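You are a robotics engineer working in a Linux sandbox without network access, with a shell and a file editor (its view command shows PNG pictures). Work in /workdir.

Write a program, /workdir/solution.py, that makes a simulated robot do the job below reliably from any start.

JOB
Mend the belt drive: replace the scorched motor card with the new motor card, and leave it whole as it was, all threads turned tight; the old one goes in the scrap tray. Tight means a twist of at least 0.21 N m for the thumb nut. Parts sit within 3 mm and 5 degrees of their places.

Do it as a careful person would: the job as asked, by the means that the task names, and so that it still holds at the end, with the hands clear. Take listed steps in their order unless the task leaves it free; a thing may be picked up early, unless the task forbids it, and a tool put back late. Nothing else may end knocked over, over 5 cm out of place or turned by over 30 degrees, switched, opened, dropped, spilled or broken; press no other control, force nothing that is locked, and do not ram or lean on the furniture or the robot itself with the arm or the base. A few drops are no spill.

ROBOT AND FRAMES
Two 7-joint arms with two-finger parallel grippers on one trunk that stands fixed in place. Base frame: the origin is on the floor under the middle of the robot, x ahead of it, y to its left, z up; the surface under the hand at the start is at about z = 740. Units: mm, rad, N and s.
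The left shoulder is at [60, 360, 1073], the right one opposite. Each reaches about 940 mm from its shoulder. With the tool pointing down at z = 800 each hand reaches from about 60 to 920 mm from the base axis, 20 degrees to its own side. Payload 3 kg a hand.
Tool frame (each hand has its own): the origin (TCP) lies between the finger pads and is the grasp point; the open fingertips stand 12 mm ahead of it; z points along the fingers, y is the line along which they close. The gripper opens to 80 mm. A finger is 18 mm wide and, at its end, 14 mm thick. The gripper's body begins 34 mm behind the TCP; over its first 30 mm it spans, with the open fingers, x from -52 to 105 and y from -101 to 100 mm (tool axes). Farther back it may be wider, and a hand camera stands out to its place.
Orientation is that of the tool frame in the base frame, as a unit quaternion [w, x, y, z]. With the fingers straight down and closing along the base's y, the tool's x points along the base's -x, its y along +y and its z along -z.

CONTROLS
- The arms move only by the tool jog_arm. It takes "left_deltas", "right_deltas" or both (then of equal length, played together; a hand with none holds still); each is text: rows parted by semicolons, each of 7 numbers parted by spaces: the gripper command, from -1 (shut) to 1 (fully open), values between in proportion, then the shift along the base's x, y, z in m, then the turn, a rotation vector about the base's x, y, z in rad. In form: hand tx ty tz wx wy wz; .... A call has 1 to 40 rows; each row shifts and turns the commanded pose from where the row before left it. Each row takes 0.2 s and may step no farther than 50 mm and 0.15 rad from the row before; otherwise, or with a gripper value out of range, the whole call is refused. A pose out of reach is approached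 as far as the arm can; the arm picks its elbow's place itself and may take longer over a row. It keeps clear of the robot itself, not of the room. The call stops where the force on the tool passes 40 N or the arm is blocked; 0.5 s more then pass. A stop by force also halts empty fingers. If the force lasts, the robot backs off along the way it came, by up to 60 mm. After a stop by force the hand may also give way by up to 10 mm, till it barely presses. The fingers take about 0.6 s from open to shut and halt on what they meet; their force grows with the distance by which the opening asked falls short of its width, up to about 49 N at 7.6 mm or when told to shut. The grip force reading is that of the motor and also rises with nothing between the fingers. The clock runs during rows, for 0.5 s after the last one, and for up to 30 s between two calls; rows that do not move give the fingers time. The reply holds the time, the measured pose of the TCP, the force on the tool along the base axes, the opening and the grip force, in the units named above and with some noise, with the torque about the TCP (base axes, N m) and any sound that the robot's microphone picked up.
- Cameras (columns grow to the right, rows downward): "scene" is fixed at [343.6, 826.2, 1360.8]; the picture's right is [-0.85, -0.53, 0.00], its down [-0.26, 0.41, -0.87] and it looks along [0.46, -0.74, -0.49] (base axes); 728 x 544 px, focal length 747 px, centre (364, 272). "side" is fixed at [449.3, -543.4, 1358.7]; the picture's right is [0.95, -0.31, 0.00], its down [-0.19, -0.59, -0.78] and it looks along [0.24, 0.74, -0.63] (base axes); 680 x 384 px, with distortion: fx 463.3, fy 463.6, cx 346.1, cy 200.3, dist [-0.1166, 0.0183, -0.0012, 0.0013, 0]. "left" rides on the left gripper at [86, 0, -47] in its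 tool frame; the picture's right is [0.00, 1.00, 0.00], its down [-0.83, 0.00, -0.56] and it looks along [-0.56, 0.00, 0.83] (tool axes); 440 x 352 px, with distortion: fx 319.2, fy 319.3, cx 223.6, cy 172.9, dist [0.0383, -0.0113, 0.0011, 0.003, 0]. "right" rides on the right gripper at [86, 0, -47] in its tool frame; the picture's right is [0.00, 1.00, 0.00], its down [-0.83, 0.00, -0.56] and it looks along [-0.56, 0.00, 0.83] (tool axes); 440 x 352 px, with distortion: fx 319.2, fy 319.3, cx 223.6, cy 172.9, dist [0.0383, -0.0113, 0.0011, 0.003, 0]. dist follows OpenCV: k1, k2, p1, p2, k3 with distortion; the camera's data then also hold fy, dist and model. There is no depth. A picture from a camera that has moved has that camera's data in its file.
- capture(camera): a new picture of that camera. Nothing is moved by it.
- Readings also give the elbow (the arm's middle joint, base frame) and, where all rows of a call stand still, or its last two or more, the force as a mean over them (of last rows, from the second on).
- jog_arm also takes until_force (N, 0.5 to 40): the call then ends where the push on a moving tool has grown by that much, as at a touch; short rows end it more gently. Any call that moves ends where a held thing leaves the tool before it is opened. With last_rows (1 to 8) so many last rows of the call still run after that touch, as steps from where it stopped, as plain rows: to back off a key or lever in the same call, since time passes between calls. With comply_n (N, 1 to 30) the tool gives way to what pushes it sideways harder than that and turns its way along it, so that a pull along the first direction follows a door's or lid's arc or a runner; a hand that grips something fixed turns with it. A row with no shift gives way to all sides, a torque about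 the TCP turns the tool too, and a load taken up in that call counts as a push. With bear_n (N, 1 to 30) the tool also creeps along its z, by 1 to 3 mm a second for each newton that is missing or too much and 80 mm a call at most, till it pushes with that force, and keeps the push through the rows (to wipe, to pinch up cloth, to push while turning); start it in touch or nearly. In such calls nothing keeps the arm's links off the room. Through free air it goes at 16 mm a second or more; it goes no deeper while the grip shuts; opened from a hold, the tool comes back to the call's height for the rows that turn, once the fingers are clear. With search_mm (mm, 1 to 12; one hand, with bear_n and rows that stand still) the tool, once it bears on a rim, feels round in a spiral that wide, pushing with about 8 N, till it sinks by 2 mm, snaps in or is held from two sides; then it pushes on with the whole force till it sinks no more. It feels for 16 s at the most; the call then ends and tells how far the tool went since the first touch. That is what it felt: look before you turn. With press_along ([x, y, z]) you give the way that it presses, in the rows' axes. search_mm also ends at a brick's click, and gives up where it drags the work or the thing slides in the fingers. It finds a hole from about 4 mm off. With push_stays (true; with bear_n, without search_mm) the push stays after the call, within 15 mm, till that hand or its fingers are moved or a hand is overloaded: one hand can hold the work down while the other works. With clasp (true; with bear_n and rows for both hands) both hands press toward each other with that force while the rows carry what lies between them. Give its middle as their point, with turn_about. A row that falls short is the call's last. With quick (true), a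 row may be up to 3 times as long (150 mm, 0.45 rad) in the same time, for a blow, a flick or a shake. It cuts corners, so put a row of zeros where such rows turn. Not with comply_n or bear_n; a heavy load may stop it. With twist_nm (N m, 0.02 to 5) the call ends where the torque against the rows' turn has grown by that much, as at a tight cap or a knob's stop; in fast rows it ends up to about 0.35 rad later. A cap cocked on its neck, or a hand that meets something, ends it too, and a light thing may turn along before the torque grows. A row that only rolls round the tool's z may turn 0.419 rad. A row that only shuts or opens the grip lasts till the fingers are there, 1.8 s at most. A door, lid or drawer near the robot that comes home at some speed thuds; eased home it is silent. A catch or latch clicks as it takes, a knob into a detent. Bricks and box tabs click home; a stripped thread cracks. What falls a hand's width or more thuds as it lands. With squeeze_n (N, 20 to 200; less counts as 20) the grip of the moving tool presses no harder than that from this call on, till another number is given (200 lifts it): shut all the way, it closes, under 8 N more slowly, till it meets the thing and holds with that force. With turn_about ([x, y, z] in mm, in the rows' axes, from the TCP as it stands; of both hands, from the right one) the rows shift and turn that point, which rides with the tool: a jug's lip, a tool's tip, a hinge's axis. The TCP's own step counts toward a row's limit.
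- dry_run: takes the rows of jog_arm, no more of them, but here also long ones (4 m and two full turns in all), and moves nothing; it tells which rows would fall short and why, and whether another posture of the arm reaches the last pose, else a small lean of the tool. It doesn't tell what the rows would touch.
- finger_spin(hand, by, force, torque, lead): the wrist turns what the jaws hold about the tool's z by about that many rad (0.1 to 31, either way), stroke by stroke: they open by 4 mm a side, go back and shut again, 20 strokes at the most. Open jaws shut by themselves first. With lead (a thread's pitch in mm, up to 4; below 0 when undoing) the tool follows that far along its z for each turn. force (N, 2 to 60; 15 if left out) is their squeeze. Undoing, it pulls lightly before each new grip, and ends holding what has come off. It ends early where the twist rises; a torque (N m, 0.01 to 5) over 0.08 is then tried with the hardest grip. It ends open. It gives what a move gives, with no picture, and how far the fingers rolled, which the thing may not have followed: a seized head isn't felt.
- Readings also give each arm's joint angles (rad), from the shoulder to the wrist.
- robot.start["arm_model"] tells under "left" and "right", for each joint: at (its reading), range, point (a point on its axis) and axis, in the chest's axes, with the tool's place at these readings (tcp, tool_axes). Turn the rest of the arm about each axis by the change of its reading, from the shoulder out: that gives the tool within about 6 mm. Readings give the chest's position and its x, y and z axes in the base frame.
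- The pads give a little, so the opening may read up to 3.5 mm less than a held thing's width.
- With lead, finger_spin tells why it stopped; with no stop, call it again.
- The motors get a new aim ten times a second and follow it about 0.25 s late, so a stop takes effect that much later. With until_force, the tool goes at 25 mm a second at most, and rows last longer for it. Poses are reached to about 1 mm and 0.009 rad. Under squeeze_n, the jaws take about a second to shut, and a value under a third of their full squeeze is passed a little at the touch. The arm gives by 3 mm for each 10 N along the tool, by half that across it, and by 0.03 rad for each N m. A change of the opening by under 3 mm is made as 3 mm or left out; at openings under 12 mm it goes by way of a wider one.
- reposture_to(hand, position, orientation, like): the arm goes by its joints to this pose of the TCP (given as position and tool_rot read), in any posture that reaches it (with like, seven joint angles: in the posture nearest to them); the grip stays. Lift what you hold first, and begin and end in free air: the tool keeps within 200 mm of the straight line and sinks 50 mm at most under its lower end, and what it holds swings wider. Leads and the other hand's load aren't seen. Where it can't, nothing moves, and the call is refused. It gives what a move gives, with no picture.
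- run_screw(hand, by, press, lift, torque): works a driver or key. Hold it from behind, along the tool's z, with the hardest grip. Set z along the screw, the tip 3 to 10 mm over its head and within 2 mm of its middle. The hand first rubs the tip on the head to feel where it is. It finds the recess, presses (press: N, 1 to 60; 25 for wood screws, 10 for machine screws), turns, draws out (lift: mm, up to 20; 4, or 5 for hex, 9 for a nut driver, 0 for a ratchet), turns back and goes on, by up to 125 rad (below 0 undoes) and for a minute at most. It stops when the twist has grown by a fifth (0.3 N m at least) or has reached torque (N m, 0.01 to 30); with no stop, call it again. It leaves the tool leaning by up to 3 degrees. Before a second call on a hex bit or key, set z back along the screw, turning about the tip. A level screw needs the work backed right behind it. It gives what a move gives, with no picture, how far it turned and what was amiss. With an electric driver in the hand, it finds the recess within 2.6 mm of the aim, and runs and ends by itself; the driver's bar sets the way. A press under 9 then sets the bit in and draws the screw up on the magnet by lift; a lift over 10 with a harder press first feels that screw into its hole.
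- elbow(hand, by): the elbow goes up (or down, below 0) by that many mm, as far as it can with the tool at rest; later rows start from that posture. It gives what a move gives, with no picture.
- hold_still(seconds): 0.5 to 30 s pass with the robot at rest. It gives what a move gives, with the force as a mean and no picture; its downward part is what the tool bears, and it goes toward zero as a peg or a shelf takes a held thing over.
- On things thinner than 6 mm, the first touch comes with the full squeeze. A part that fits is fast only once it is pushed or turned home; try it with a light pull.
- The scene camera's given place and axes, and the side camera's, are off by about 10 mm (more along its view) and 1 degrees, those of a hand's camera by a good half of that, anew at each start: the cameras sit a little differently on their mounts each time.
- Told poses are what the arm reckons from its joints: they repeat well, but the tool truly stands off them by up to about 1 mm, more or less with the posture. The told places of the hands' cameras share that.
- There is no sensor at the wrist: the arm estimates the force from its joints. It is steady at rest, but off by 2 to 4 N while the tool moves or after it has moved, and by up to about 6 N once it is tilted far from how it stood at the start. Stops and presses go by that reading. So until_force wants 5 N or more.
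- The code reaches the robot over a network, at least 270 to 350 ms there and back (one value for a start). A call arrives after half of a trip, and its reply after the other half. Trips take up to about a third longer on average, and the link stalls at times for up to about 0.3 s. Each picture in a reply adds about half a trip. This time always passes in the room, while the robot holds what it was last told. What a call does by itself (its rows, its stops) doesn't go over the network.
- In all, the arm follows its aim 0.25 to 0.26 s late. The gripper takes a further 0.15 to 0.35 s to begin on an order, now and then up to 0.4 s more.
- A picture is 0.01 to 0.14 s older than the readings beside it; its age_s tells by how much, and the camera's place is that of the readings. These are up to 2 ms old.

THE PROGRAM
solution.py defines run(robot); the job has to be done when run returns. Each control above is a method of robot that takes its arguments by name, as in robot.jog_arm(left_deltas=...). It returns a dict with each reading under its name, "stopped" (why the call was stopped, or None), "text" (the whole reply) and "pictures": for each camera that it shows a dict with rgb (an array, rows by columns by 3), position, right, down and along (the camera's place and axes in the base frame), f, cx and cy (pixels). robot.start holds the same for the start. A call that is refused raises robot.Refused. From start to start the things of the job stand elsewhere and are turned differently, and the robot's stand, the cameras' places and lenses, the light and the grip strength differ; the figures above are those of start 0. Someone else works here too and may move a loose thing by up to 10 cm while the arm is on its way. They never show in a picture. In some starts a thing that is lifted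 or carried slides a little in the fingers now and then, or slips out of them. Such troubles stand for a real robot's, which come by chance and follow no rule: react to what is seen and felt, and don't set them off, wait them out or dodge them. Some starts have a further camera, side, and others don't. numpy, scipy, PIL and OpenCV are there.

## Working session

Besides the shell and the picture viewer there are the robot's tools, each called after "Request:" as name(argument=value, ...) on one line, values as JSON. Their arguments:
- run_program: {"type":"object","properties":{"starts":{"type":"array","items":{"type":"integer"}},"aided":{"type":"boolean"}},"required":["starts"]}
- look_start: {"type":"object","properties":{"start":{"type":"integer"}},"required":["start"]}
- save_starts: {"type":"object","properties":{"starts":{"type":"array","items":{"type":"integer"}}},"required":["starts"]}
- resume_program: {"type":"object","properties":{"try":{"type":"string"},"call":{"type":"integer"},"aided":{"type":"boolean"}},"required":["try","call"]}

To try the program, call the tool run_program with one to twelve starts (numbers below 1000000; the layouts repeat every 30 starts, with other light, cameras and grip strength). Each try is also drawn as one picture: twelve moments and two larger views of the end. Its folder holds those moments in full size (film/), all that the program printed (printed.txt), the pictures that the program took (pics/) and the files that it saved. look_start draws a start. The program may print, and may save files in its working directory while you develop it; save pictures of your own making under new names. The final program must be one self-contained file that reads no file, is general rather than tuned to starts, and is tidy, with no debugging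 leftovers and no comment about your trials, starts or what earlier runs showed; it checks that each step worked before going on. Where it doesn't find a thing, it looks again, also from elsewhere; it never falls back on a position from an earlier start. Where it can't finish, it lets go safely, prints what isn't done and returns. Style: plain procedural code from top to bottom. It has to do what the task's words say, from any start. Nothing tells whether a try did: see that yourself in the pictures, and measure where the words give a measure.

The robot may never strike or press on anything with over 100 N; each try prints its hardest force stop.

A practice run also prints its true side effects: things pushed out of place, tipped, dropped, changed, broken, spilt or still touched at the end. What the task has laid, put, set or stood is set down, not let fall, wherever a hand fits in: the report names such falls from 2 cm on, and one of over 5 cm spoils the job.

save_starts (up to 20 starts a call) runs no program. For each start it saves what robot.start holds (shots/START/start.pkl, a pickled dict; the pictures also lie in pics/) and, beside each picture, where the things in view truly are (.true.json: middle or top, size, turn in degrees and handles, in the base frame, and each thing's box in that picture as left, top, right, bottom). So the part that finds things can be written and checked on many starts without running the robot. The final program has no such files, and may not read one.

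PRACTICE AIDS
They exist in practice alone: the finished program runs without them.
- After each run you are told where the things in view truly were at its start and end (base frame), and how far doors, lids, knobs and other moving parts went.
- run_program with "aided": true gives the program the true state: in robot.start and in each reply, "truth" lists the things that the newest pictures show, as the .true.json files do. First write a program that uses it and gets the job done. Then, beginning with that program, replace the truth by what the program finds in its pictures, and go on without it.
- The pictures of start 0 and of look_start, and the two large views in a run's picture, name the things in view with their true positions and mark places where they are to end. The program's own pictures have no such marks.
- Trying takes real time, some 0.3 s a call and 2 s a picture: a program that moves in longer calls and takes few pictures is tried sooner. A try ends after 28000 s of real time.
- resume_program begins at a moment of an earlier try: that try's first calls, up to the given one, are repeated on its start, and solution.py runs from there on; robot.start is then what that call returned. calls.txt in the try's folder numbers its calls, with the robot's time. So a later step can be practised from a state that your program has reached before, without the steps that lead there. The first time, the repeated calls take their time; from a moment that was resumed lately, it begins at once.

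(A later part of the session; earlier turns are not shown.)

```bash
cd /workdir && cat src/d_motion.py src/e_plan.py
```

```text
# ---------------------------------------------------------------- moving the arms

SIDE = {'left': 1, 'right': -1}
REACH = 708.0
CLEAR_HEIGHT = 910.0
link = {}
jaws = {'left': 80, 'right': 80}
held = {'left': None, 'right': None}


class Setback(Exception):
    """A step did not go as it should have."""


def reading(hand, name):
    return link['reading'][f'{hand}_{name}']


def pose_of(hand):
    w, x, y, z = reading(hand, 'tool_rot')
    T = frame(*reading(hand, 'position'))
    T[:3, :3] = Rotation.from_quat([x, y, z, w]).as_matrix()
    return T


def shoulder(hand):
    return np.array([60.0, 360.0 * SIDE[hand], 1073.0])


def bearing(hand, point):
    x, y = np.asarray(point)[:2] - shoulder(hand)[:2]
    return np.degrees(np.arctan2(y, x))


def attitude(hand, T):
    """The tool's lean from straight down, as a rotation vector, and its heading, unwound as the wrist has it."""
    lean = unit(np.cross([0, 0, -1], T[:3, 2])) * (180 - tilt_of(T))
    middle = bearing(hand, T[:3, 3]) - 45 * SIDE[hand]
    return lean, middle + wrap(yaw_of(nudge([0, 0, 0, *-lean]) @ T) + 180 - middle)


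def spare_reach(hand, T):
    """How many mm the arm could stretch beyond T; below zero where it does not get there."""
    wrist = T[:3, 3] - 207 * T[:3, 2] - shoulder(hand)
    along = wrist @ T[:3, 2]
    stretch = np.hypot(along, np.linalg.norm(wrist - along * T[:3, 2]) - 88)
    twist = attitude(hand, T)[1] - bearing(hand, T[:3, 3]) + 45 * SIDE[hand]
    return REACH - stretch if stretch > 330 and abs(twist) < 152 else -1000.0


def send(hand, steps, **options):
    """Plays steps of (opening, tool frame) from the present pose. Returns why the arm stopped, if it did."""
    aim = pose_of(hand)
    for first in range(0, len(steps), 40):
        rows = []
        for jaws[hand], T in steps[first:first + 40]:
            shift = np.round(T[:3, 3] - aim[:3, 3], 1)
            turn = np.round(np.radians(turn_between(aim, T)), 3)
            aim = moved(turned(aim, np.degrees(turn)), *shift)
            rows.append(' '.join(f'{v:.4f}' for v in (jaws[hand] / 40 - 1, *shift / 1000, *turn)))
        link['reading'] = link['robot'].jog_arm(**{f'{hand}_deltas': '; '.join(rows)}, **options)
        if link['reading']['stopped']:
            return link['reading']['stopped']
    return None


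def route(hand, stations, pace=45.0, opening=None):
    """Steps from the present pose through the stations, easing in and out of each."""
    A, opening = pose_of(hand), jaws[hand] if opening is None else opening
    steps = [] if opening == jaws[hand] else [(opening, A)]
    for B in stations:
        (lean_a, yaw_a), (lean_b, yaw_b) = attitude(hand, A), attitude(hand, B)
        turn = np.hypot(np.linalg.norm(lean_b - lean_a), yaw_b - yaw_a)
        count = int(max(gap(A, B)[0] / pace, turn / min(pace / 3, 7.5))) + 1
        weights = np.minimum(np.minimum(np.arange(count + 1), np.arange(count, -1, -1)) + 0.5, 1)
        for t in np.cumsum(weights) / weights.sum() if count > 1 else [1.0]:
            T = fingers_down(*(1 - t) * A[:3, 3] + t * B[:3, 3], (1 - t) * yaw_a + t * yaw_b)
            steps.append((opening, turned(T, (1 - t) * lean_a + t * lean_b)))
        A = B
    return steps


def hand_over(hand):
    """Notes that the hand no longer holds its load, which is now on the bench below it. Returns the load."""
    hold, held[hand] = held[hand], None
    thing, T = hold['thing'], pose_of(hand) @ hold['grasp']
    thing['pose'] = frame(*centre_of(thing['shape'], T)[:2], TABLE, yaw_of(T))
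    return thing


def check_hold(hand):
    if held[hand] and reading(hand, 'width') < held[hand]['width'] - 4:
        thing = hand_over(hand)
        thing['fallen'] = True
        raise Setback(f"the {thing['name']} slipped out of the fingers")


def go(hand, *stations, pace=45.0, opening=None, slack=10.0):
    """Moves through free air, and makes sure that the hand arrived."""
    stopped = send(hand, route(hand, stations, pace, opening))
    check_hold(hand)
    if stopped:
        raise Setback(f'the {hand} arm was stopped on its way')
    here = pose_of(hand)
    if gap(here, stations[-1])[0] > slack or gap(here, stations[-1])[1] > 5:
        send(hand, route(hand, [moved(here, *(here - stations[-1])[:3, 3])]))
        raise Setback(f'the {hand} arm fell short')


def clear_height(hand, T):
    """The height at which the hand, held as in T, and its load pass over everything on the bench."""
    points = [[0, 0, 25]] + [c for s in HAND for c in s['corners']]
    if held[hand]:
        points += list(apply(held[hand]['grasp'], held[hand]['thing']['shape']['corners']))
    return CLEAR_HEIGHT + T[2, 3] - apply(T, points)[:, 2].min()


def idle_pose(hand):
    return fingers_down(400, 520 * SIDE[hand], 1100)


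def unwind(hand):
    """High over the bench, brings the arm back to its plain posture."""
    here = pose_of(hand)
    go(hand, at_height(here, max(here[2, 3], 1020)), slack=60)
    T = idle_pose(hand)
    x, y, z, w = Rotation.from_matrix(T[:3, :3]).as_quat().tolist()
    side = float(np.radians(bearing(hand, T[:3, 3])))
    link['reading'] = link['robot'].reposture_to(hand=hand, position=T[:3, 3].tolist(), orientation=[w, x, y, z],
                                                 like=[side, -0.4, 0, 2.3, 0, 1.2, side])


def travel(hand, T, opening=None):
    """Up to a height that clears the work, across, and down to T; the other hand makes way first."""
    other = 'left' if hand == 'right' else 'right'
    if gap(T, idle_pose(hand))[0] > 1 and gap(pose_of(other), idle_pose(other))[0] > 30:
        travel(other, idle_pose(other))
    if abs(reading(hand, 'joint angles')[2]) > 1.3 and not held[hand]:
        unwind(hand)
    here, pace = pose_of(hand), 35 if held[hand] else 45
    if np.linalg.norm((T - here)[:2, 3]) < 12 and gap(here, T)[1] < 10:
        return go(hand, T, pace=pace, opening=opening)
    height = max(clear_height(hand, here), clear_height(hand, T))
    if here[2, 3] < height - 3 and opening not in (None, jaws[hand]):
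        go(hand, at_height(here, height))
    stations = [at_height(S, height) for S in (pose_of(hand), T) if S[2, 3] < height - 3]
    return go(hand, *stations, T, pace=pace, opening=opening)


def settle(hand, T, within=0.8):
    """Steers the measured pose onto T, always from above, so that the joints' play lies as it will further down."""
    go(hand, T, pace=25)
    for _ in range(3):
        if np.linalg.norm((pose_of(hand) - T)[:2, 3]) < within and gap(pose_of(hand), T)[1] < within:
            break
        go(hand, moved(T, z=6), T, pace=6.5)


def feel(hand, rise, force=6.0, pace=5.0):
    """Moves slowly up or down until something pushes back. Tells whether something did."""
    stopped = send(hand, route(hand, [moved(pose_of(hand), z=rise)], pace), until_force=force)
    check_hold(hand)
    return bool(stopped)


def sink(hand, z, slack):
    """Feels gently down to the height z. Tells whether the hand came within slack of it."""
    for pace in (1.6, 0.8):
        feel(hand, z - pose_of(hand)[2, 3], pace=pace)
        if pose_of(hand)[2, 3] < z + slack:
            return True
    return False


def set_jaws(hand, opening, **options):
    send(hand, [(opening, pose_of(hand))], **options)
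    return reading(hand, 'width')


def roll_steps(start, opening, angle):
    """Steps that roll the tool by the angle, anticlockwise seen from above."""
    count = int(abs(angle) / 23) + 1
    return [(opening, start @ frame(yaw=-angle * t)) for t in np.arange(1, count + 1) / count]


def wrist_angle(hand):
    return np.degrees(reading(hand, 'joint angles')[6])


def photograph(hand, mask_load=True):
    picture = link['robot'].capture(camera=hand)['pictures'][hand]
    return make_view(hand, picture, pose_of(hand), reading(hand, 'width'), held[hand] if mask_load else None)


def view_from(hand, T):
    travel(hand, T, None if held[hand] else 80)
    return photograph(hand)


def viewpoint(hand, point, distance, turn=0.0):
    """A tool frame from which the camera looks at the point, leaning outward as far as the reach asks."""
    side = bearing(hand, point)
    for farther, lean in product((0, 60, 120, 200), range(0, 50, 5)):
        T = frame(yaw=side) @ frame(pitch=-lean) @ fingers_down(yaw=turn, pitch=10)
        T = moved(T, *(point - apply(T @ MOUNT, [0, 0, distance + farther])))
        if spare_reach(hand, T) > 8 and T[2, 3] > clear_height(hand, T) - 30:
            return T
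    raise Setback(f'the {hand} hand cannot look there')


# ---------------------------------------------------------------- a map of the bench, and plans made on it

CELL = 4.0
GRID = np.stack(np.meshgrid(np.arange(380, 1200, CELL), np.arange(-660, 900, CELL), TABLE, indexing='ij'), -1)[:, :, 0]
bare, strange = np.zeros((2, *GRID.shape[:2]), bool)


def cells(points):
    at = np.round((points[..., :2] - GRID[0, 0, :2]) / CELL).astype(int)
    return np.clip(at[..., 0], 0, bare.shape[0] - 1), np.clip(at[..., 1], 0, bare.shape[1] - 1)


def grown(image, margin):
    size = 2 * int(round(margin / CELL)) + 1
    return cv2.dilate(image.astype(np.float32), cv2.getStructuringElement(cv2.MORPH_ELLIPSE, (size, size)))


def chart(view, things):
    """Notes where the picture shows the bare bench, and where it shows something other than these things."""
    seen = apply(inv(camera(view)), GRID)
    uv = pixels(view, seen)
    ok = open_to_view(view, uv, 3) & (seen[..., 2] > 50)
    known = np.any([render(view, t['shape'], inv(camera(view)) @ t['pose']) < 255 for t in things], 0)
    known = cv2.dilate(known.astype(np.uint8), np.ones((21, 21), np.uint8)) > 0
    column, row = np.round(uv[ok]).astype(int).T
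    green = view['colours'][row, column] == GREEN
    bare[ok] |= green
    strange[ok] |= ~green & ~known[row, column]
    for t in things:
        bare[grown(footprint(t['shape']['solids'], t['pose']), 16) > 0] = True
    bare[grown(grown(bare, 24) == 0, 24) == 0] = True


def distance_to(mask):
    return cv2.distanceTransform((~mask).astype(np.uint8), cv2.DIST_L2, 3) * CELL


def footprint(solids, T):
    mask = np.zeros(bare.shape, np.uint8)
    rows, columns = cells(apply(T, np.concatenate([s['corners'] for s in solids])))
    return cv2.fillConvexPoly(mask, cv2.convexHull(np.c_[columns, rows].astype(np.int32)), 1) > 0


def relief(placed):
    """Heights over the bench with these (solids, pose) on it. Off its edges, what is not known rises steeply."""
    (front, right), (_, left) = np.percentile(GRID[bare][::7, :2], (0.3, 99.7), axis=0)
    x, y = GRID[..., 0], GRID[..., 1]
    unknown = strange & ~bare & (x > front + 40) & (np.abs(y - right + 35) > 55) & (np.abs(y - left - 35) > 55)
    heights = np.minimum(np.cumsum(unknown, 0) * 3 * CELL, 270) * unknown
    for solids, T in placed:
        for s in solids:
            heights = np.maximum(heights, footprint([s], T) * (apply(T, s['corners'])[:, 2].max() - TABLE))
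    return heights


def lattice(solids, spacing=14.0):
    """Points that fill the solids' boxes."""
    boxes = [(s['corners'].min(0), s['corners'].max(0)) for s in solids]
    axes = [[np.linspace(a, b, int((b - a) / spacing) + 2) for a, b in zip(*ends)] for ends in boxes]
    return np.concatenate([np.stack(np.meshgrid(*a), -1).reshape(-1, 3) for a in axes])


def fingers(opening):
    return box(0, 0, 18, opening + 28, -12, 12, DARK)


HAND_POINTS = lattice(HAND)
FOREARM = np.array(list(product(range(-40, 250, 20), range(-60, 131, 20))))


def above(points, heights):
    return (points[:, 2] - TABLE > heights[cells(points)] + 5).all()


def hand_clear(T, heights):
    return above(apply(T, HAND_POINTS), heights)


def hand_fits(hand, T, heights, spare=4.0):
    """Whether the arm reaches T with the hand, the wrist and the forearm clear of everything."""
    if spare_reach(hand, T) <= spare or not hand_clear(T, heights):
        return False
    behind = T[:3, 3] - 207 * T[:3, 2]
    hinge = unit(np.cross(T[:3, 2], shoulder(hand) - behind))
    wrist = behind + 88 * np.cross(hinge, T[:3, 2])
    return above(wrist - 56 * Z + FOREARM @ [unit(shoulder(hand) - wrist), hinge], heights)


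def on_bench(but=None):
    return [t for t in THINGS if t['on'] is None and t is not but and t is not old_card]


def standing(*things):
    return [(t['shape']['solids'], t['pose']) for t in things]


def grips(thing):
    return [thing['grip'], frame(yaw=180) @ thing['grip']]


def between(A, B, t):
    return frame(*(1 - t) * A[:3, 3] + t * B[:3, 3], yaw_of(A) + t * wrap(yaw_of(B) - yaw_of(A)))


def plan_carry(start, end, others):
    """Stations along which the drive passes, just above the bench, without meeting anything."""
    blocked = (grown(relief(others), 8) > 0) & ~(grown(footprint(BASE, start) | footprint(BASE, end), 4) > 0)
    outline = lattice([box(0, 0, 180, 122, 0, 0, LIGHT)], 8)
    (x0, y0), (x1, y1) = start[:2, 3], end[:2, 3]
    ways = [[]] + [[frame(x + back, y, TABLE, yaw_of(T))] for back in (0, -40)
                   for x, y in ((x1, y0), (x0, y1), ((x0 + x1) / 2, (y0 + y1) / 2)) for T in (start, end)]
    for way in ways:
        stations = [start] + way + [end]
        poses = [between(A, B, t) for A, B in zip(stations, stations[1:]) for t in np.linspace(0, 1, 15)]
        if not any(blocked[cells(apply(T, outline))].any() for T in poses):
            return stations[1:]
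    return None


def plan_laying(hand, grasp, heights):
    """The tool frame at which the held card leans with its foot on the tray's floor, and how far it slants."""
    choices = product((0, 8, 16, 24), (25, 32, 18), (0, 12, -12), (0, 15, -15), (0, 180), (0, 180), (1, -1))
    for slant, lean, skew, along, side, flip, sign in choices:
        if (skew and along) or (sign < 0 and not slant):
            continue
        lift = 4 + 68.5 * np.sin(np.radians(slant))
        foot = tray['pose'] @ frame(yaw=side + skew) @ frame(along, 33, lift, roll=lean)
        T = foot @ frame(yaw=flip, pitch=sign * slant) @ inv(grasp)
        if hand_fits(hand, T, heights) and hand_clear(T @ frame(z=-30), heights):
            return T, slant
    return None, 90


def plan_scrapping(W):
    """The hand and grip that take the old card from the drive at W to the tray, with the laying and its slant."""
    heights = grown(relief([(CLOSED, W)] + standing(holder)), 16)
    plans = [(hand, grip, *plan_laying(hand, inv(grip), heights)) for hand, grip in zip(SIDE, grips(old_card))
             if spare_reach(hand, W @ old_card['seat'] @ grip) > 15]
    return min(plans, key=lambda plan: plan[3])


def pinch_on_tab():
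    """A grip on the ends of the new card's tab, in the holder's frame, leaning only as far as the reach asks."""
    pinches = []
    for back, skew, lean in product((2, 5, 8), (0, 7, -7), range(20, 56, 5)):
        corner = 12 * np.cos(np.radians(lean)) + 9 * np.sin(np.radians(lean))
        pinches.append(fingers_down(0, -back, HOLDER_Z + 60.5 + corner, 90 + skew, -lean))
    return max(pinches, key=lambda pinch: min(spare_reach('left', holder['pose'] @ pinch), 7))


def card_within_reach(H, heights, spare):
    return any(hand_fits('left', H @ frame(z=HOLDER_Z) @ grip, heights, spare) for grip in grips(new_card))


def plan_fetch(heights):
    """Where the holder has to stand for the new card to be taken from above."""
    H, pinch = holder['pose'], pinch_on_tab()
    if card_within_reach(H, heights, 8):
        return H
    outline = lattice(HOLDER[:1], 8)
    toward = wrap(bearing('left', H[:3, 3]) - yaw_of(H) - 90)
    headings = sorted((-15, -8, 0, 8, 15), key=lambda a: abs(a - toward))
    for distance, heading in product(range(30, 190, 10), headings):
        T = H @ frame(yaw=heading) @ frame(y=-distance) @ frame(yaw=-heading)
        if (card_within_reach(T, heights, 18) and not heights[cells(apply(T, outline))].any()
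                and hand_clear(T @ pinch, heights) and hand_clear(H @ pinch, heights)):
            return T
    return None


def plan_push(home, heights):
    """Tool frames between which the open fingertips push the empty holder as near to home as the arm reaches."""
    H, pushes = holder['pose'], []
    leans = [(90, -lean) for lean in (0, 12, 20)] + [(-90, lean) for lean in (12, 20)]
    for skew, (yaw, pitch) in product((0, 8, -8), leans):
        sine, cosine = abs(np.sin(np.radians(pitch))), np.cos(np.radians(pitch))
        pusher = frame(yaw=skew) @ fingers_down(0, -24 - 12 * sine - 9 * cosine, 2.5 + 12 * cosine + 9 * sine, yaw, pitch)
        start = H @ frame(y=-16) @ pusher
        for share in np.arange(1, 0.15, -0.05):
            end = between(H, home, share) @ pusher
            if hand_fits('left', start, heights) and hand_fits('left', end, heights):
                pushes.append((share, start, end))
                break
    return max(pushes, key=lambda push: push[0], default=(0, None, None))[1:]


def fill_bench(W, fetched, laying, margin, spread):
    """For each part a hand, a grip that also suits its seat in the drive at W, and a place on the bare bench."""
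    placed, plans = [(CLOSED, W), (holder['shape']['solids'], fetched)] + standing(tray), []
    shadow = [dict(corners=apply(laying, s['corners']) * [1, 1, 0] + [0, 0, TABLE + 1]) for s in HAND]
    elbow_room = [([cylinder(0, 0, 120, 0, 1, OTHER)], fetched), (shadow, np.eye(4))]
    ground = grown(~bare, 12) == 0
    places = GRID[::3, ::3][ground[::3, ::3]]
    for thing in PARKING_ORDER:
        heights = relief(placed + elbow_room if thing is cover else placed)
        cost = spread * np.abs(places[:, 1] - W[1, 3])
        if thing is cover or thing is plate:
            cost += places[:, 0]
        else:  # small parts lie back from the edge, with room for the hand all round them
            cost += np.abs(places[:, 0] - W[0, 3] - 10) - 2 * np.minimum(distance_to(heights > 90)[cells(places)], 180)
        free, heights = ground & (grown(heights, margin) == 0), grown(heights, 14)
        choices = [(hand, grip) for hand, grip in product(thing['hands'], grips(thing))
                   if spare_reach(hand, W @ thing['seat'] @ grip) > 10]
        options = ((hand, grip, T) for T in free_poses(floor_space(thing), places[np.argsort(cost)], free)
                   for hand, grip in choices if hand_fits(hand, T @ grip, heights, 25))
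        plans.append(next(options, None))
        if plans[-1] is None:
            return None
        placed.append((thing['shape']['solids'] + floor_space(thing), plans[-1][2]))
    return plans


def plan_parking(W, fetched, laying, margins):
    """Fills the bench from the drive outward, or else from its ends inward, with the widest margin that fits."""
    tries = (fill_bench(W, fetched, laying, margin, spread) for margin in margins for spread in (0.3, -0.3))
    return next(filter(None, tries), None)


def floor_space(thing):
    """What the thing and the open fingers round it cover, as a low slab."""
    corners = np.r_[thing['shape']['corners'], apply(thing['grip'], fingers(thing['opening'])['corners'])]
    low, high = corners.min(0)[:2], corners.max(0)[:2]
    return [box(*(low + high) / 2, *(high - low), 0, 1, OTHER)]


def free_poses(solids, places, free, yaws=(-90, 0, -45, -135, 180, 45)):
    outline, places = lattice(solids, 10), places[free[cells(places)]]
    fits = [free[cells(places[:, None] + apply(frame(yaw=yaw), outline))].all(1) for yaw in yaws]
    return (frame(*places[i], yaws[k]) for i, k in np.argwhere(np.transpose(fits)))


def work_spots(others):
    """Places for the drive, clear of the others, at which the left hand reaches its nuts and the card's slot."""
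    ground = (grown(~bare, 12) == 0) & (grown(relief(others), 20) == 0)
    outline = lattice(BASE, 8)
    spots = []
    for y, yaw in product(range(-80, 300, 20), (-90, -70, -110)):
        row = (frame(x, y, TABLE, yaw) for x in range(560, 780, 8))
        spots += islice((W for W in row if ground[cells(apply(W, outline))].all()), 0, 9, 4)
    return [W for W in spots if all(spare_reach('left', W @ t['seat'] @ t['grip']) > 15 for t in nuts + [new_card])]


def plan_side_step(thing):
    """A place for the drive that leaves a part on the bench much more room than it has now: one, or none."""
    def room(W):
        return min(distance_to(footprint(BASE, W))[cells(middle_of(thing))], 130)

    others, start = standing(holder, tray, thing), drive['pose']
    spots = sorted(work_spots(others), key=lambda W: 0.1 * sum(gap(start, W)) - room(W))
    return [W for W in spots if room(W) > room(start) + 30 and plan_carry(start, W, others)][:1]


def plan_work_spot():
    """A place for the drive within easy reach that leaves room for all the rest of the job."""
    spots = sorted(work_spots(standing(holder, tray)),
                   key=lambda W: W[0, 3] + 0.3 * abs(W[1, 3] - 40) + 2 * abs(yaw_of(W) + 90))
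    best, least_slant = None, 90
    for margin in (16, 10):
        for W in spots:
            fetched = plan_fetch(grown(relief([(CLOSED, W)] + standing(tray)), margin))
            if fetched is None or plan_carry(drive['pose'], W, standing(holder, tray)) is None:
                continue
            laying, slant = plan_scrapping(W)[2:]
            if slant < least_slant and plan_parking(W, fetched, laying, [margin]):
                best, least_slant = W, slant
            if least_slant <= 8:
                break
        if best is not None:
            return best
    raise Setback('there is no room on the bench to work on the drive')
```

```bash
cd /workdir && cat src/f_handle.py
```

```text
# ---------------------------------------------------------------- finding things

SURE = 0.45
SURVEY = [('right', fingers_down(470, -200, 1150)), ('left', fingers_down(470, 520, 1150)),
          ('left', fingers_down(680, 330, 1130, 0, 15)), ('left', fingers_down(470, 150, 1150))]
SECOND_SURVEY = [('left', fingers_down(620, 0, 1150, 0, 10)), ('left', fingers_down(640, 560, 1130, -20, 10)),
                 ('right', fingers_down(640, -120, 1130, 20, 10)), ('right', fingers_down(560, -420, 1130, 0, 5))]


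def middle_of(thing):
    return centre_of(thing['shape'], whereabouts(thing))


def recognise(view, thing):
    """Looks for the thing close to where it is believed to be, and notes its exact pose."""
    T, quality = search(view, thing['shape'], [thing['pose']], 10)
    if quality > SURE:  # parallel edges can lock a fit a few mm off, so it is tried again from all sides
        starts = [T @ frame(*shift) for shift in ((0, 0), (4, 0), (-4, 0), (0, 4), (0, -4))]
        fits = [fit_resting([view], thing['shape'], S, (2, 1.5, 1)) for S in starts]
        thing['pose'] = max([(fits[0][0], fits[0][1] + 0.03)] + fits, key=lambda fitted: fitted[1])[0]
    return quality > SURE


def seek(views, thing):
    """Looks for the thing anywhere in the pictures. Labels are taken to face the robot."""
    size = np.ptp(thing['shape']['corners'], axis=0)
    heading = -90 if thing['pose'] is None else yaw_of(thing['pose'])
    best, best_merit = None, 0.0
    for level, view in product((0, -16, 16), views):  # an uncalibrated camera misjudges the distance
        if level and (best_merit > 0.7 or calibrated[view['hand']]):
            continue
        patches = blobs(view, thing['colours'], TABLE + size[2] / 2, 0.08 * size[0] * size[1], 3 * size @ size)
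        places = [(point, 40) for point in patches[:5]] + ([] if thing['pose'] is None else [(thing['pose'][:3, 3], 110)])
        for point, radius in places:
            guesses = [frame(*point[:2], TABLE + level, heading + a) for a in range(0, 180, 15)]
            T, quality = search(view, thing['shape'], guesses, radius)
            merit = quality * (1 + likeness(view, thing['shape'], T)[1]) / 2
            if quality > SURE - 0.05 and merit > best_merit:
                best, best_merit = moved(T, *-level * view['told'][:3, 2] / view['told'][2, 2]), merit
    if best is not None:
        thing['pose'] = frame(*best[:3, 3], heading + wrap(yaw_of(best) - heading, 180))
    return best is not None


def find(hand, thing):
    """Looks for a thing that is not where it should be: first round there, then all over the bench."""
    nearby = [] if thing['pose'] is None else [(hand, viewpoint(hand, middle_of(thing), 340, a)) for a in (0, 60, -60)]
    for eye, T in nearby + SECOND_SURVEY + SURVEY:
        if seek([view_from(eye, T)], thing):
            return
    raise Setback(f"the {thing['name']} is not to be seen")


def inspect(hand, thing, station):
    """Measures the thing from the tool frame that station() gives, following it if it has moved."""
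    for _ in range(4):
        before = thing['pose']
        view = view_from(hand, station())
        if not recognise(view, thing):
            find(hand, thing)
        elif gap(before, thing['pose'])[0] < 14:
            return view
    raise Setback(f"the {thing['name']} cannot be made out")


def look_over(hand, thing, distance=270):
    return inspect(hand, thing, lambda: viewpoint(hand, middle_of(thing), distance))


def calibrate_camera(hand):
    """Finds the camera's true seat on the hand from four or more views of the closed drive, turned and shifted."""
    shape, views, poses = drive['shape'], [], []
    for turn, aside in ((70, 0), (0, 70), (0, -70), (-70, 0), (-20, 55), (20, -55), (-100, 0)):
        aim = apply(frame(*middle_of(drive), bearing(hand, middle_of(drive))), aside * Y)
        view = view_from(hand, viewpoint(hand, aim, 240, turn * SIDE[hand]))
        guesses = [search(view, shape, [moved(drive['pose'], z=z)], 30)[0] for z in (-24, -12, 0, 12, 24)]
        T, quality = max((fit_free([view], shape, T) for T in guesses), key=lambda fitted: fitted[1])
        if quality > 0.7:
            views, poses = views + [view], poses + [T]
        if len(views) >= 4:
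            T, quality = calibrate(views, shape, poses)
            if quality > 0.8:
                drive['pose'], calibrated[hand] = at_height(T, TABLE), True
                return
            mount_error[hand] = np.eye(4)
    find(hand, drive)
    raise Setback(f'the {hand} camera could not be calibrated')


# ---------------------------------------------------------------- picking and placing

RING = [apply(frame(yaw=angle), X) for angle in (0, 180, 90, 270, 45, 225, 135, 315)]
OFFSETS = ([frame()] * 2 + [frame(*1.2 * way) for way in RING] + [frame(yaw=1.5), frame(yaw=-1.5)]
           + [frame(*2.4 * way) for way in RING])


def hover(hand, T):
    return at_height(T, max(T[2, 3] + 90, clear_height(hand, T) if T[2, 3] > TABLE + 60 else 0))


def descend(hand, thing, goal, opening):
    """From above, brings the open fingers round the thing."""
    go(hand, moved(goal, z=60), opening=opening)
    settle(hand, moved(goal, z=22))
    if not sink(hand, goal[2, 3], 3):
        thing['barred'].append(goal)
        raise Setback(f"the fingers did not get round the {thing['name']}")
    if not (thing['on'] or thing['glossy']) and likeness(photograph(hand), thing['shape'], thing['pose'])[0] < 0.1:
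        raise Setback(f"the {thing['name']} is no longer between the fingers")


def reach_for(hand, thing, grip):
    """Measures the thing from close above and brings the open fingers round it. Returns its pose."""
    if thing['on'] or thing is drive:
        view = inspect(hand, thing['on'] or thing, lambda: hover(hand, whereabouts(thing) @ grip))
    else:
        view = view_from(hand, hover(hand, thing['pose'] @ grip))
        if not recognise(view, thing):
            raise Setback(f"the {thing['name']} is no longer in its place")
    T = whereabouts(thing)
    if thing['on']:
        closer, quality = fit_resting([view], thing['shape'], T, (2, 1.5, 1))
        T = frame(*closer[:3, 3], yaw_of(T)) if quality > 0.6 and gap(T, closer)[0] < 3 else T
    descend(hand, thing, T @ grip, thing['opening'])
    return T


def grasp(hand, thing, grip, T, width):
    """Shuts the fingers on the thing that stands at T."""
    opening = jaws[hand]
    if abs(set_jaws(hand, 0, squeeze_n=200) - width) > 3:
        set_jaws(hand, opening)
        raise Setback(f"the fingers missed the {thing['name']}")
    off = inv(pose_of(hand)) @ T @ grip
    slide = np.array([off[0, 3], 0, off[2, 3], 0, turn_between(np.eye(4), off)[1], 0])
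    held[hand] = dict(thing=thing, grip=grip, width=width, slide=slide, grasp=nudge(slide) @ inv(grip))
    thing['pose'] = T


def measure_grasp(hand):
    """Sees whether the load has slid in the fingers."""
    hold = held[hand]
    thing, slide = hold['thing'], hold['slide']
    view = photograph(hand, mask_load=False)
    edge_on = thing['shape']['solids'] is CARD and hold['width'] == thing['width']

    def place(view, x):
        return inv(camera(view)) @ view['tool'] @ nudge(x) @ inv(hold['grip'])

    if edge_on:
        match = match_card_ends(view, place(view, np.zeros(6)))
        if match:
            slide = solve([view], [match], place, slide, np.array([1, 0.01, 10, 0.01, 1, 0.01]))
    else:
        doubt, best = (0.2, 0.2, 5, 0.2, 0.2, 0.2) if thing['glossy'] else (4, 0.8, 4, 0.5, 4, 1), SURE - 0.05
        down = np.r_[-pose_of(hand)[2, :3], 0, 0, 0]
        for sunk, reaches in [(0, (2, 1.5, 1))] + [(sunk, (5, 4, 3, 2, 1)) for sunk in (0, 6, 12)]:
            x, quality = fit([view], thing['shape'], place, doubt, reaches, hold['slide'] + sunk * down)
            if quality > best + 0.05:
                slide, best = x, quality
    if np.abs(slide - hold['slide']).max() > (2.5 if edge_on or thing['glossy'] else 0):
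        hold.update(slide=slide, grasp=nudge(slide) @ inv(hold['grip']))


def lift(hand, guided):
    """Lifts the load clear, feeling its way over the first stretch."""
    thing = held[hand]['thing']
    carrier = thing['on']
    rest_on(thing, None)
    if feel(hand, guided, 22):
        rest_on(thing, carrier)
        let_go(hand)
        raise Setback(f"the {thing['name']} does not come away")
    go(hand, at_height(pose_of(hand), clear_height(hand, pose_of(hand))), pace=20)


def pick(hand, thing, grip):
    grasp(hand, thing, grip, reach_for(hand, thing, grip), thing['width'])
    lift(hand, thing['entry'] if thing['on'] else 10)
    measure_grasp(hand)


def lower(hand, target, carrier, to_rest=True):
    """Lowers the load onto the target. In the drive it feels round for its way in where it is caught too high."""
    hold = held[hand]
    thing, goal = hold['thing'], target @ inv(hold['grasp'])
    entry, rests = (thing['entry'], thing['rests']) if carrier else (25, 0)
    travel(hand, at_height(goal, clear_height(hand, goal)))
    for offset in OFFSETS:
        if carrier or not thing['fallen']:
            measure_grasp(hand)
        goal = target @ offset @ inv(hold['grasp'])
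        settle(hand, moved(goal, z=entry), 0.45 if carrier else 3)
        down = sink(hand, goal[2, 3] + rests - 2, 4.5)
        if carrier is None:
            thing['fallen'] |= not down
        if carrier is None or (down and not to_rest):
            return
        if down and not link['reading']['stopped']:
            feel(hand, -5, pace=0.8)
        if down and pose_of(hand)[2, 3] > goal[2, 3] + rests - 5:
            return
        go(hand, moved(goal, z=entry), pace=10)
        if down:
            break
    raise Setback(f"the {thing['name']} does not come to rest in its place")


def put(hand, target, carrier=None, to_rest=True):
    thing = held[hand]['thing']
    lower(hand, target, carrier, to_rest)
    rest_on(thing, carrier)
    thing['fallen'] &= carrier is None
    let_go(hand)


def let_go(hand):
    """Opens the fingers where they are and lifts them clear."""
    set_jaws(hand, max(held[hand]['thing']['opening'], held[hand]['width'] + 5), squeeze_n=200)
    hand_over(hand)
    go(hand, moved(pose_of(hand), z=40), pace=15)
```

```bash
cd /workdir && cat src/g_rescue.py
```

```text
# ---------------------------------------------------------------- parts that have been moved or have fallen

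FOUND = 0.53
LEANS = (0, 15, -15, 30, -23, 42)
TILTS = rolled(22, -22, 45, -45) + [frame(pitch=angle) for angle in (22, -22, 45, -45)]


def can_lie(thing, T, heights):
    """Whether the part could lie at T: over the bench, on something, and not inside another one of its colours."""
    shape, middle = thing['all_round'], centre_of(thing['shape'], T)
    for twin in CASING + [old_card, new_card]:
        if twin is not thing and twin['colours'] == thing['colours'] and not twin['fallen']:
            point = apply(inv(whereabouts(twin)), middle)
            if any((s['normals'] @ point < s['offsets'] + 4).all() for s in twin['shape']['solids']):
                return False
    support = heights[footprint(shape['solids'], T)].max()
    return grown(bare, 16)[cells(middle)] > 0 and lowest(shape, T) < TABLE + support + 15


def confirm(views, view, shape, T):
    """Tests a pose found in one view against the others, on the bench and along the line of sight: (quality, pose)."""
    def alike(T):
        return np.array([max(likeness(v, shape, T)[0], 0) for v in views])

    ray = camera(view)[:3, 3] - centre_of(shape, T)
    raised = max((moved(T, *ray * rise / ray[2]) for rise in range(-36, 37, 6)), key=lambda S: alike(S).sum())
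    seeing = [v for v, score in zip(views, alike(raised)) if score > 0.2]
    if len(seeing) < min(2, len(views)):
        return 0.0, T
    fits = [(*fit_free(seeing, shape, raised, (10, 10, 10, 15, 15, 15)), 0.0)]
    if lowest(shape, T) < TABLE + 1 and lowest(shape, raised) < TABLE + 13:
        fits.append((*fit_resting(seeing, shape, T), 0.06))
    return max(((np.sqrt(edges * np.sort(alike(S))[-len(seeing):].mean()) + bonus, S) for S, edges, bonus in fits
                if lowest(shape, S) > TABLE - 2.5), key=lambda scored: scored[0], default=(0.0, T))


def locate(views, thing, postures, levels):
    """Looks for the part in these postures and near these heights over the bench: (quality, pose)."""
    shape, heights, found = thing['all_round'], surroundings(thing)[1], [(0.0, thing['pose'])]
    size = np.sort(np.ptp(shape['corners'], axis=0))
    for view, level in product(views, levels):
        patches = blobs(view, thing['colours'], TABLE + level + size[0] / 2, 0.3 * size[0] * size[1], 2 * size @ size)
        places = [(point, 30) for point in patches[:5]] + [(middle_of(thing), 110)] * (len(views) > 1)
        for (point, radius), posture in product(places, postures):
            yaws = range(0, 180 if 1 < tilt_of(posture) < 179 else thing['period'], 15)
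            guesses = [laid_at(shape, frame(yaw=yaw) @ posture, *point[:2], TABLE + level) for yaw in yaws]
            T, quality = search(view, shape, guesses, radius, keep=1)
            if quality > 0.3:
                quality, T = confirm(views, view, shape, T)
                if can_lie(thing, T, heights):
                    found.append((quality + 0.04 * (tilt_of(T) > 60), T))  # a part on its side shows more to bear out
        if max(quality for quality, _ in found) > 0.85:
            break
    return max(found, key=lambda scored: scored[0])


def nearer_hand(thing):
    """The hand that is nearer to the thing; one that is out already is let off a little."""
    return min(SIDE, key=lambda hand: np.linalg.norm(middle_of(thing) - shoulder(hand))
               - 150 * (gap(pose_of(hand), idle_pose(hand))[0] > 30))


def sits_at(thing, seat):
    """Whether the part is in that seat. A nut whose middle is over its stud can only be on it."""
    off, play = inv(seat) @ thing['pose'], 3 + 2 * thing['glossy']
    shift = centre_of(thing['shape'], off) - centre_of(thing['shape'], frame(z=thing['rests'] / 2))
    square = tilt_of(off) < 5 and abs(wrap(yaw_of(off), thing['period'])) < 8
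    return np.hypot(*shift[:2]) < play and abs(shift[2]) < play + thing['rests'] / 2 and (square or thing['glossy'])


def look_round(thing):
    """Looks for the part from three sides round where it was last. Notes how it lies, and if it is in its seat."""
    hand = nearer_hand(thing)
    views = [view_from(hand, viewpoint(hand, middle_of(thing), 320, turn * SIDE[hand])) for turn in (0, 70, -70)]
    quality, T = locate(views, thing, thing['postures'], (0, 60, 120))
    if quality < 0.7:
        better, leaning = locate(views, thing, TILTS, (0, 60, 120))
        if better > max(quality + 0.06 * (quality > FOUND), FOUND):
            quality, T = better, leaning
    if quality < FOUND:
        return False
    turn = yaw_of(thing['pose']) - yaw_of(T)
    thing.update(pose=T @ frame(yaw=turn - wrap(turn, thing['period'])), fallen=False)
    for carrier in [drive, holder] if thing is new_card else [drive]:
        if sits_at(thing, whereabouts(dict(thing, on=carrier))):
            rest_on(thing, carrier)
    return True


def find_part(thing):
    """Makes sure of where a loose part is, if need be by searching the whole bench."""
    hand = nearer_hand(thing)
    if not thing['fallen'] and recognise(view_from(hand, viewpoint(hand, middle_of(thing), 270)), thing):
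        return
    if look_round(thing):
        return
    for eye, station in SECOND_SURVEY + SURVEY:
        quality, T = locate([view_from(eye, station)], thing, thing['postures'], [0])
        if quality > FOUND:
            thing['pose'] = frame(*centre_of(thing['shape'], T)[:2], TABLE, yaw_of(thing['pose']))
            if look_round(thing):
                return
    raise Setback(f"the {thing['name']} is not to be seen")


def surroundings(thing, margin=8):
    """The heights round the part: as they are, for the fingers, and widened by the margin, for the hand."""
    heights = relief(standing(*on_bench(thing)))
    return heights, grown(heights, margin)


def fingers_caught(T, opening, heights):
    """How many points of the open fingers would meet something on their way down to T."""
    pair = [box(0, side * (opening / 2 + 7), 18, 14, -30, 12, DARK) for side in (-1, 1)]
    points = apply(T, lattice(pair, 6))
    return (points[:, 2] - TABLE < heights[cells(points)]).sum()


def untried(thing, T):
    return all(gap(T, barred)[0] > 8 or gap(T, barred)[1] > 20 for barred in thing['barred'])


def plan_grip(thing, T, room):
    """A hand and a grip that suit the part as it stands at T and also suit its seat, or None."""
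    if tilt_of(T) > 2 or not thing['hold']:
        return None
    for hand, grip in [thing['hold'], *product(thing['hands'], grips(thing))]:
        if (spare_reach(hand, drive['pose'] @ thing['seat'] @ grip) > 5 and hand_fits(hand, T @ grip, room[1], 8)
                and not fingers_caught(T @ grip, thing['opening'], room[0]) and untried(thing, T @ grip)):
            return hand, grip
    return None


def pinches(thing, T, room):
    """Ways to take the part, lying at T, by a handle: hand, grip, width and the turn about its own axis in use."""
    found, floor = [], lowest(thing['all_round'], T) + 2
    for yaw, (point, axis, width), sign in product(range(0, 360, thing['period']), thing['handles'], (1, -1)):
        S = T @ frame(yaw=yaw)
        point, across = apply(S, point), sign * S[:3, :3] @ axis
        if abs(across[2]) > 0.6:
            continue
        heading, roll = np.degrees([np.arctan2(-across[0], across[1]), np.arcsin(across[2])])
        for lean in LEANS:
            P = frame(yaw=heading, roll=roll) @ fingers_down(pitch=lean)
            P = moved(P, *point[:2], max(point[2] - 8, floor) - apply(P, fingers(width)['corners'])[:, 2].min())
            hands = [hand for hand in SIDE if hand_fits(hand, P, room[1], 8)]
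            if hands and untried(thing, P) and not fingers_caught(P, width + 4, room[0]):
                cost = fingers_caught(P, width + 14, room[0]) + abs(lean) / 50 + abs(roll) / 20 + gap(P, T)[0] / 100
                found += [(cost, hand, inv(T) @ P, width, yaw) for hand in hands]
    return [pinch[1:] for pinch in sorted(found, key=lambda pinch: pinch[0])]


def vacancies(thing, room, roomy=False):
    """Free spots on the bench: the part's own place and those near it, or else the ones with most room round them."""
    reserved = [(t['shape']['solids'], t['place']) for t in PARKING_ORDER
                if t['on'] and t is not thing and new_card['on'] is not drive]
    free = (grown(~bare, 12) == 0) & (grown(relief(standing(*on_bench(thing)) + reserved), 12) == 0)
    own, places = thing['place'], GRID[::5, ::5].reshape(-1, 3)
    places = places[np.min([np.linalg.norm(places - shoulder(hand), axis=1) for hand in SIDE], 0) < 920]
    cost = np.linalg.norm(places - (thing['pose'] if own is None else own)[:3, 3], axis=1)
    if roomy:
        cost = 0.1 * cost + np.abs(places[:, 0] - 620) / 2 - np.minimum(distance_to(room[0] > 0)[cells(places)], 170)
    length, width, height = np.ptp(thing['shape']['corners'], axis=0)
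    floor = [box(0, 0, length + 16, max(width, height) + 16, 0, 1, OTHER)]
    spots = list(islice(free_poses(floor, places[np.argsort(cost)], free, range(-180, 180, 45)), 1790))
    spots = spots[::1 if len(spots) < 600 else 3]
    own_is_free = own is not None and not room[0][footprint(thing['shape']['solids'], own)].any()
    return [own] + spots if own_is_free and not roomy else spots


def layings(hand, shape, grip, T, spots, room, drop=0):
    """The spots on which the hand can lay down its load, held as in T, each with the pose that goes with it."""
    if hand_clear(laid_at(shape, T, 0, 0, TABLE + drop) @ grip, np.zeros(bare.shape)):
        for spot in spots:
            target = laid_at(shape, spot @ T, *spot[:2, 3], spot[2, 3] + drop)
            if hand_fits(hand, target @ grip, room[1], 12):
                yield spot, target


def rescues(thing, T, posture, spots, room):
    """Ways to bring the part from T into the posture: hand, grip, width, where it is let go and where it then lies.

    Where the hand cannot lean far enough, a low part is let go a little short of its posture and tips into it.
    """
    shape, choices = thing['all_round'], pinches(thing, T, room)
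    low = np.ptp(apply(posture, shape['corners'])[:, 2]) < 30
    for short, drop in [(0, 0)] + [(10, 0), (18, 0), (12, 9), (20, 9)] * int(low):
        for hand, grip, width, yaw in choices:
            S = posture @ frame(yaw=-yaw) if tilt_of(posture) else posture
            lean = attitude(hand, S @ grip)[0]
            angle = np.linalg.norm(lean)
            if short <= angle < 66 + short and abs((S @ grip)[2, 1]) < 0.3:
                ways = layings(hand, shape, grip, turned(S, -lean * short / max(angle, 1)), spots, room, drop)
                for spot, target in islice(ways, 60):
                    yield hand, grip, width, target, laid_at(shape, spot @ S, *spot[:3, 3])


def slottings(T, room):
    """Ways to bring the new card from T into its guides, as deep as the leaning hand allows.

    How steeply a card lies on other things is hard to see, so it has to stand upright or lie on the bare bench.
    """
    if tilt_of(T) < 30 or not room[0][footprint(CARD, T)].any():
        heights = grown(room[0], 4)
        for short, (hand, grip, width, _), flip in product((0, 6, 12, 18), pinches(new_card, T, room), (0, 180)):
            target = drive['pose'] @ new_card['seat'] @ frame(z=short, yaw=flip)
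            if tilt_of(grip) > 120 and hand_fits(hand, moved(target, z=new_card['rests']) @ grip, heights, 12):
                yield hand, grip, width, target, target


def last_moves(thing, T, spots, room):
    """Moves from T that stand the part ready on the bench, or bring a card into the drive or the tray."""
    if thing is new_card:
        return slottings(T, room)
    if thing is old_card:
        return rescues(thing, T, thing['postures'][1], [tray['pose'] @ frame(z=4, yaw=a) for a in (0, 180)], room)
    return (way for way in rescues(thing, T, frame(), spots, room) if plan_grip(thing, way[-1], room))


def first_move(thing, T, spots, room, more, breadth):
    """A move from T after which so many more, by way of other postures, end with one of the last moves."""
    if not more:
        return next(last_moves(thing, T, spots, room), None)
    steady = thing['postures'][1:3] if thing['shape']['solids'] is CARD else thing['postures']
    ways = (way for posture in steady for way in islice(rescues(thing, T, posture, spots, room), breadth))
    return next((way for way in ways if first_move(thing, way[-1], spots, room, more - 1, breadth)), None)


def plan_rescue(thing, room):
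    spots = vacancies(thing, room, roomy=tilt_of(thing['pose']) > 50)
    plans = (first_move(thing, thing['pose'], spots, room, *effort) for effort in ((0, 0), (1, 8), (1, 120), (2, 8)))
    return next(filter(None, plans), None)


def rescue(thing, hand, grip, width, target):
    """Takes the part where it lies, by this grip, and lets it go at the target."""
    goal = thing['pose'] @ grip
    travel(hand, hover(hand, goal))
    descend(hand, thing, goal, width + (6 if fingers_caught(goal, width + 12, surroundings(thing)[0]) else 12))
    thing['fallen'] = True
    grasp(hand, thing, grip, thing['pose'], width)
    lift(hand, 20 if thing['pose'][2, 3] < TABLE + 30 else 60)
    put(hand, target, drive if thing is new_card and tilt_of(target) < 1 else None, to_rest=False)


def pushers(thing, along, stance):
    """Tool frames with the shut fingertips low behind the part or, with a stance, on top and that far to its front."""
    middle, across = middle_of(thing), np.cross(Z, along)
    outline = apply(thing['pose'], lattice(thing['all_round']['solids'][:1], 4)) - middle
    for aside in np.array([0, 0.35, -0.35, 0.7, -0.7]) * np.abs(outline @ across).max():
        lane = outline[np.abs(outline @ across - aside) < (5 if stance else 18)]
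        rear, top = (lane @ along).min(), middle[2] + lane[:, 2].max()
        ahead = rear + stance * np.ptp(lane @ along) if stance else rear - 21
        height = top - 3 if stance else TABLE + (6.5 if top > TABLE + 12 else 2.5)
        for lean, turn in product(LEANS[1:] if stance else LEANS, range(0, 360, 45)):
            P = fingers_down(yaw=np.degrees(np.arctan2(along[1], along[0])) + turn, pitch=lean)
            yield laid_at(fingers(0), P, *(middle + aside * across + ahead * along)[:2], height)


def plan_shove(thing, room):
    """A hand, where its fingertips start, and a shift along the bench that brings the part into the open."""
    def clear(hand, P):
        return hand_fits(hand, P, room[1]) and not fingers_caught(P, 0, room[1])

    T, solids = thing['pose'], thing['all_round']['solids']
    outline, own = apply(T, lattice(solids[:1], 6)), footprint(solids, T)
    free = own | ((room[0] == 0) & ((grown(~bare, 8) == 0) | (grown(own, 12) > 0)))
    space = distance_to(room[0] > 45)
    shifts = [apply(frame(yaw=a), length * X) for length in (50, 90, 130) for a in range(0, 360, 10)]
    shifts = [s for s in shifts if free[cells(outline + np.linspace(0, 1, 12)[:, None, None] * s)].all()
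              and pinches(thing, moved(T, *s), room)]
    shifts.sort(key=lambda s: 0.3 * np.linalg.norm(s) + 0.3 * s[0] - min(space[cells(middle_of(thing) + s)], 130))
    for stance, shift in product((0, 0.5, 0.8), shifts):
        for P, hand in product(pushers(thing, unit(shift), stance), SIDE):
            if all(clear(hand, moved(P, *t * shift)) for t in (0, 1, 0.5, 0.25, 0.75)) and untried(thing, P):
                return hand, P, shift
    return None


def shove(thing, hand, start, shift):
    """Pushes or draws the part along the bench with the shut fingertips."""
    travel(hand, hover(hand, start), 0)
    settle(hand, moved(start, z=25))
    thing['fallen'] = True
    thing['barred'].append(start)
    if sink(hand, start[2, 3], 7):
        pressing = moved(pose_of(hand), z=-1.5 if link['reading']['stopped'] else 0)
        send(hand, route(hand, [pressing, moved(pressing, *shift)], 5), until_force=20)
        thing['pose'] = moved(thing['pose'], *(pose_of(hand) - start)[:2, 3])
    go(hand, moved(pose_of(hand), *-3 * unit(shift)[:2], 40), pace=15)


def make_ready(thing, may_lie=False):
    """Sees to it that a loose part is where the job can go on with it, and notes the hand and grip for it there.

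    Where it may lie, a part that is found on the open bench is left alone. Tells whether it is to be taken.
    """
    if thing['on'] is cover or (thing['on'] and thing['fallen']):
        look_over(nearer_hand(drive), drive)
        thing['pose'] = whereabouts(thing)
        rest_on(thing, None)
    for _ in range(6):
        if thing['on'] is None:
            find_part(thing)
        if thing['on']:
            return True
        room, shape, T = surroundings(thing), thing['all_round'], thing['pose']
        if may_lie and lowest(shape, T) < TABLE + 2.5 and room[0][footprint(shape['solids'], T)].mean() < 3:
            return False
        if hold := plan_grip(thing, T, room):
            thing['hold'] = hold
            return True
        if way := plan_rescue(thing, room) or plan_rescue(thing, surroundings(thing, 0)):
            rescue(thing, *way[:4])
        elif lowest(shape, T) > TABLE + 3:
            break
        elif way := any(nut['tight'] for nut in nuts) and plan_side_step(thing):
            carry_drive(*way, thing)
        elif way := plan_shove(thing, surroundings(thing, 4)) or plan_shove(thing, surroundings(thing, 0)):
            shove(thing, *way)
        else:
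            break
    thing.update(fallen=True, barred=[])
    raise Setback(f"the {thing['name']} cannot be taken where it lies")


def put_down(hand):
    """Sets a nut down on the cover, and any other load on its own place on the bench or the nearest free one."""
    thing, grasp = held[hand]['thing'], held[hand]['grasp']
    if thing['name'] == 'thumb nut' and not thing['fallen']:
        target, here = whereabouts(cover) @ thing['perch'], pose_of(hand)
        if gap(here, target)[0] < 60:
            go(hand, moved(here, *(target - here)[:2, 3], 10), pace=15)
        put(hand, target)
        return rest_on(thing, None if thing['fallen'] else cover)
    room, as_held = surroundings(thing), pose_of(hand) @ grasp if thing['fallen'] else frame()
    spots = vacancies(thing, room)
    for T in rolled(86, -86, 32, -32) if thing['shape']['solids'] is CARD else [as_held]:
        for _, target in layings(hand, thing['all_round'], inv(grasp), T, spots, room):
            if thing['fallen'] or plan_grip(thing, target, room):
                return put(hand, target)
    raise Setback(f"there is no room to put the {thing['name']} down")
```

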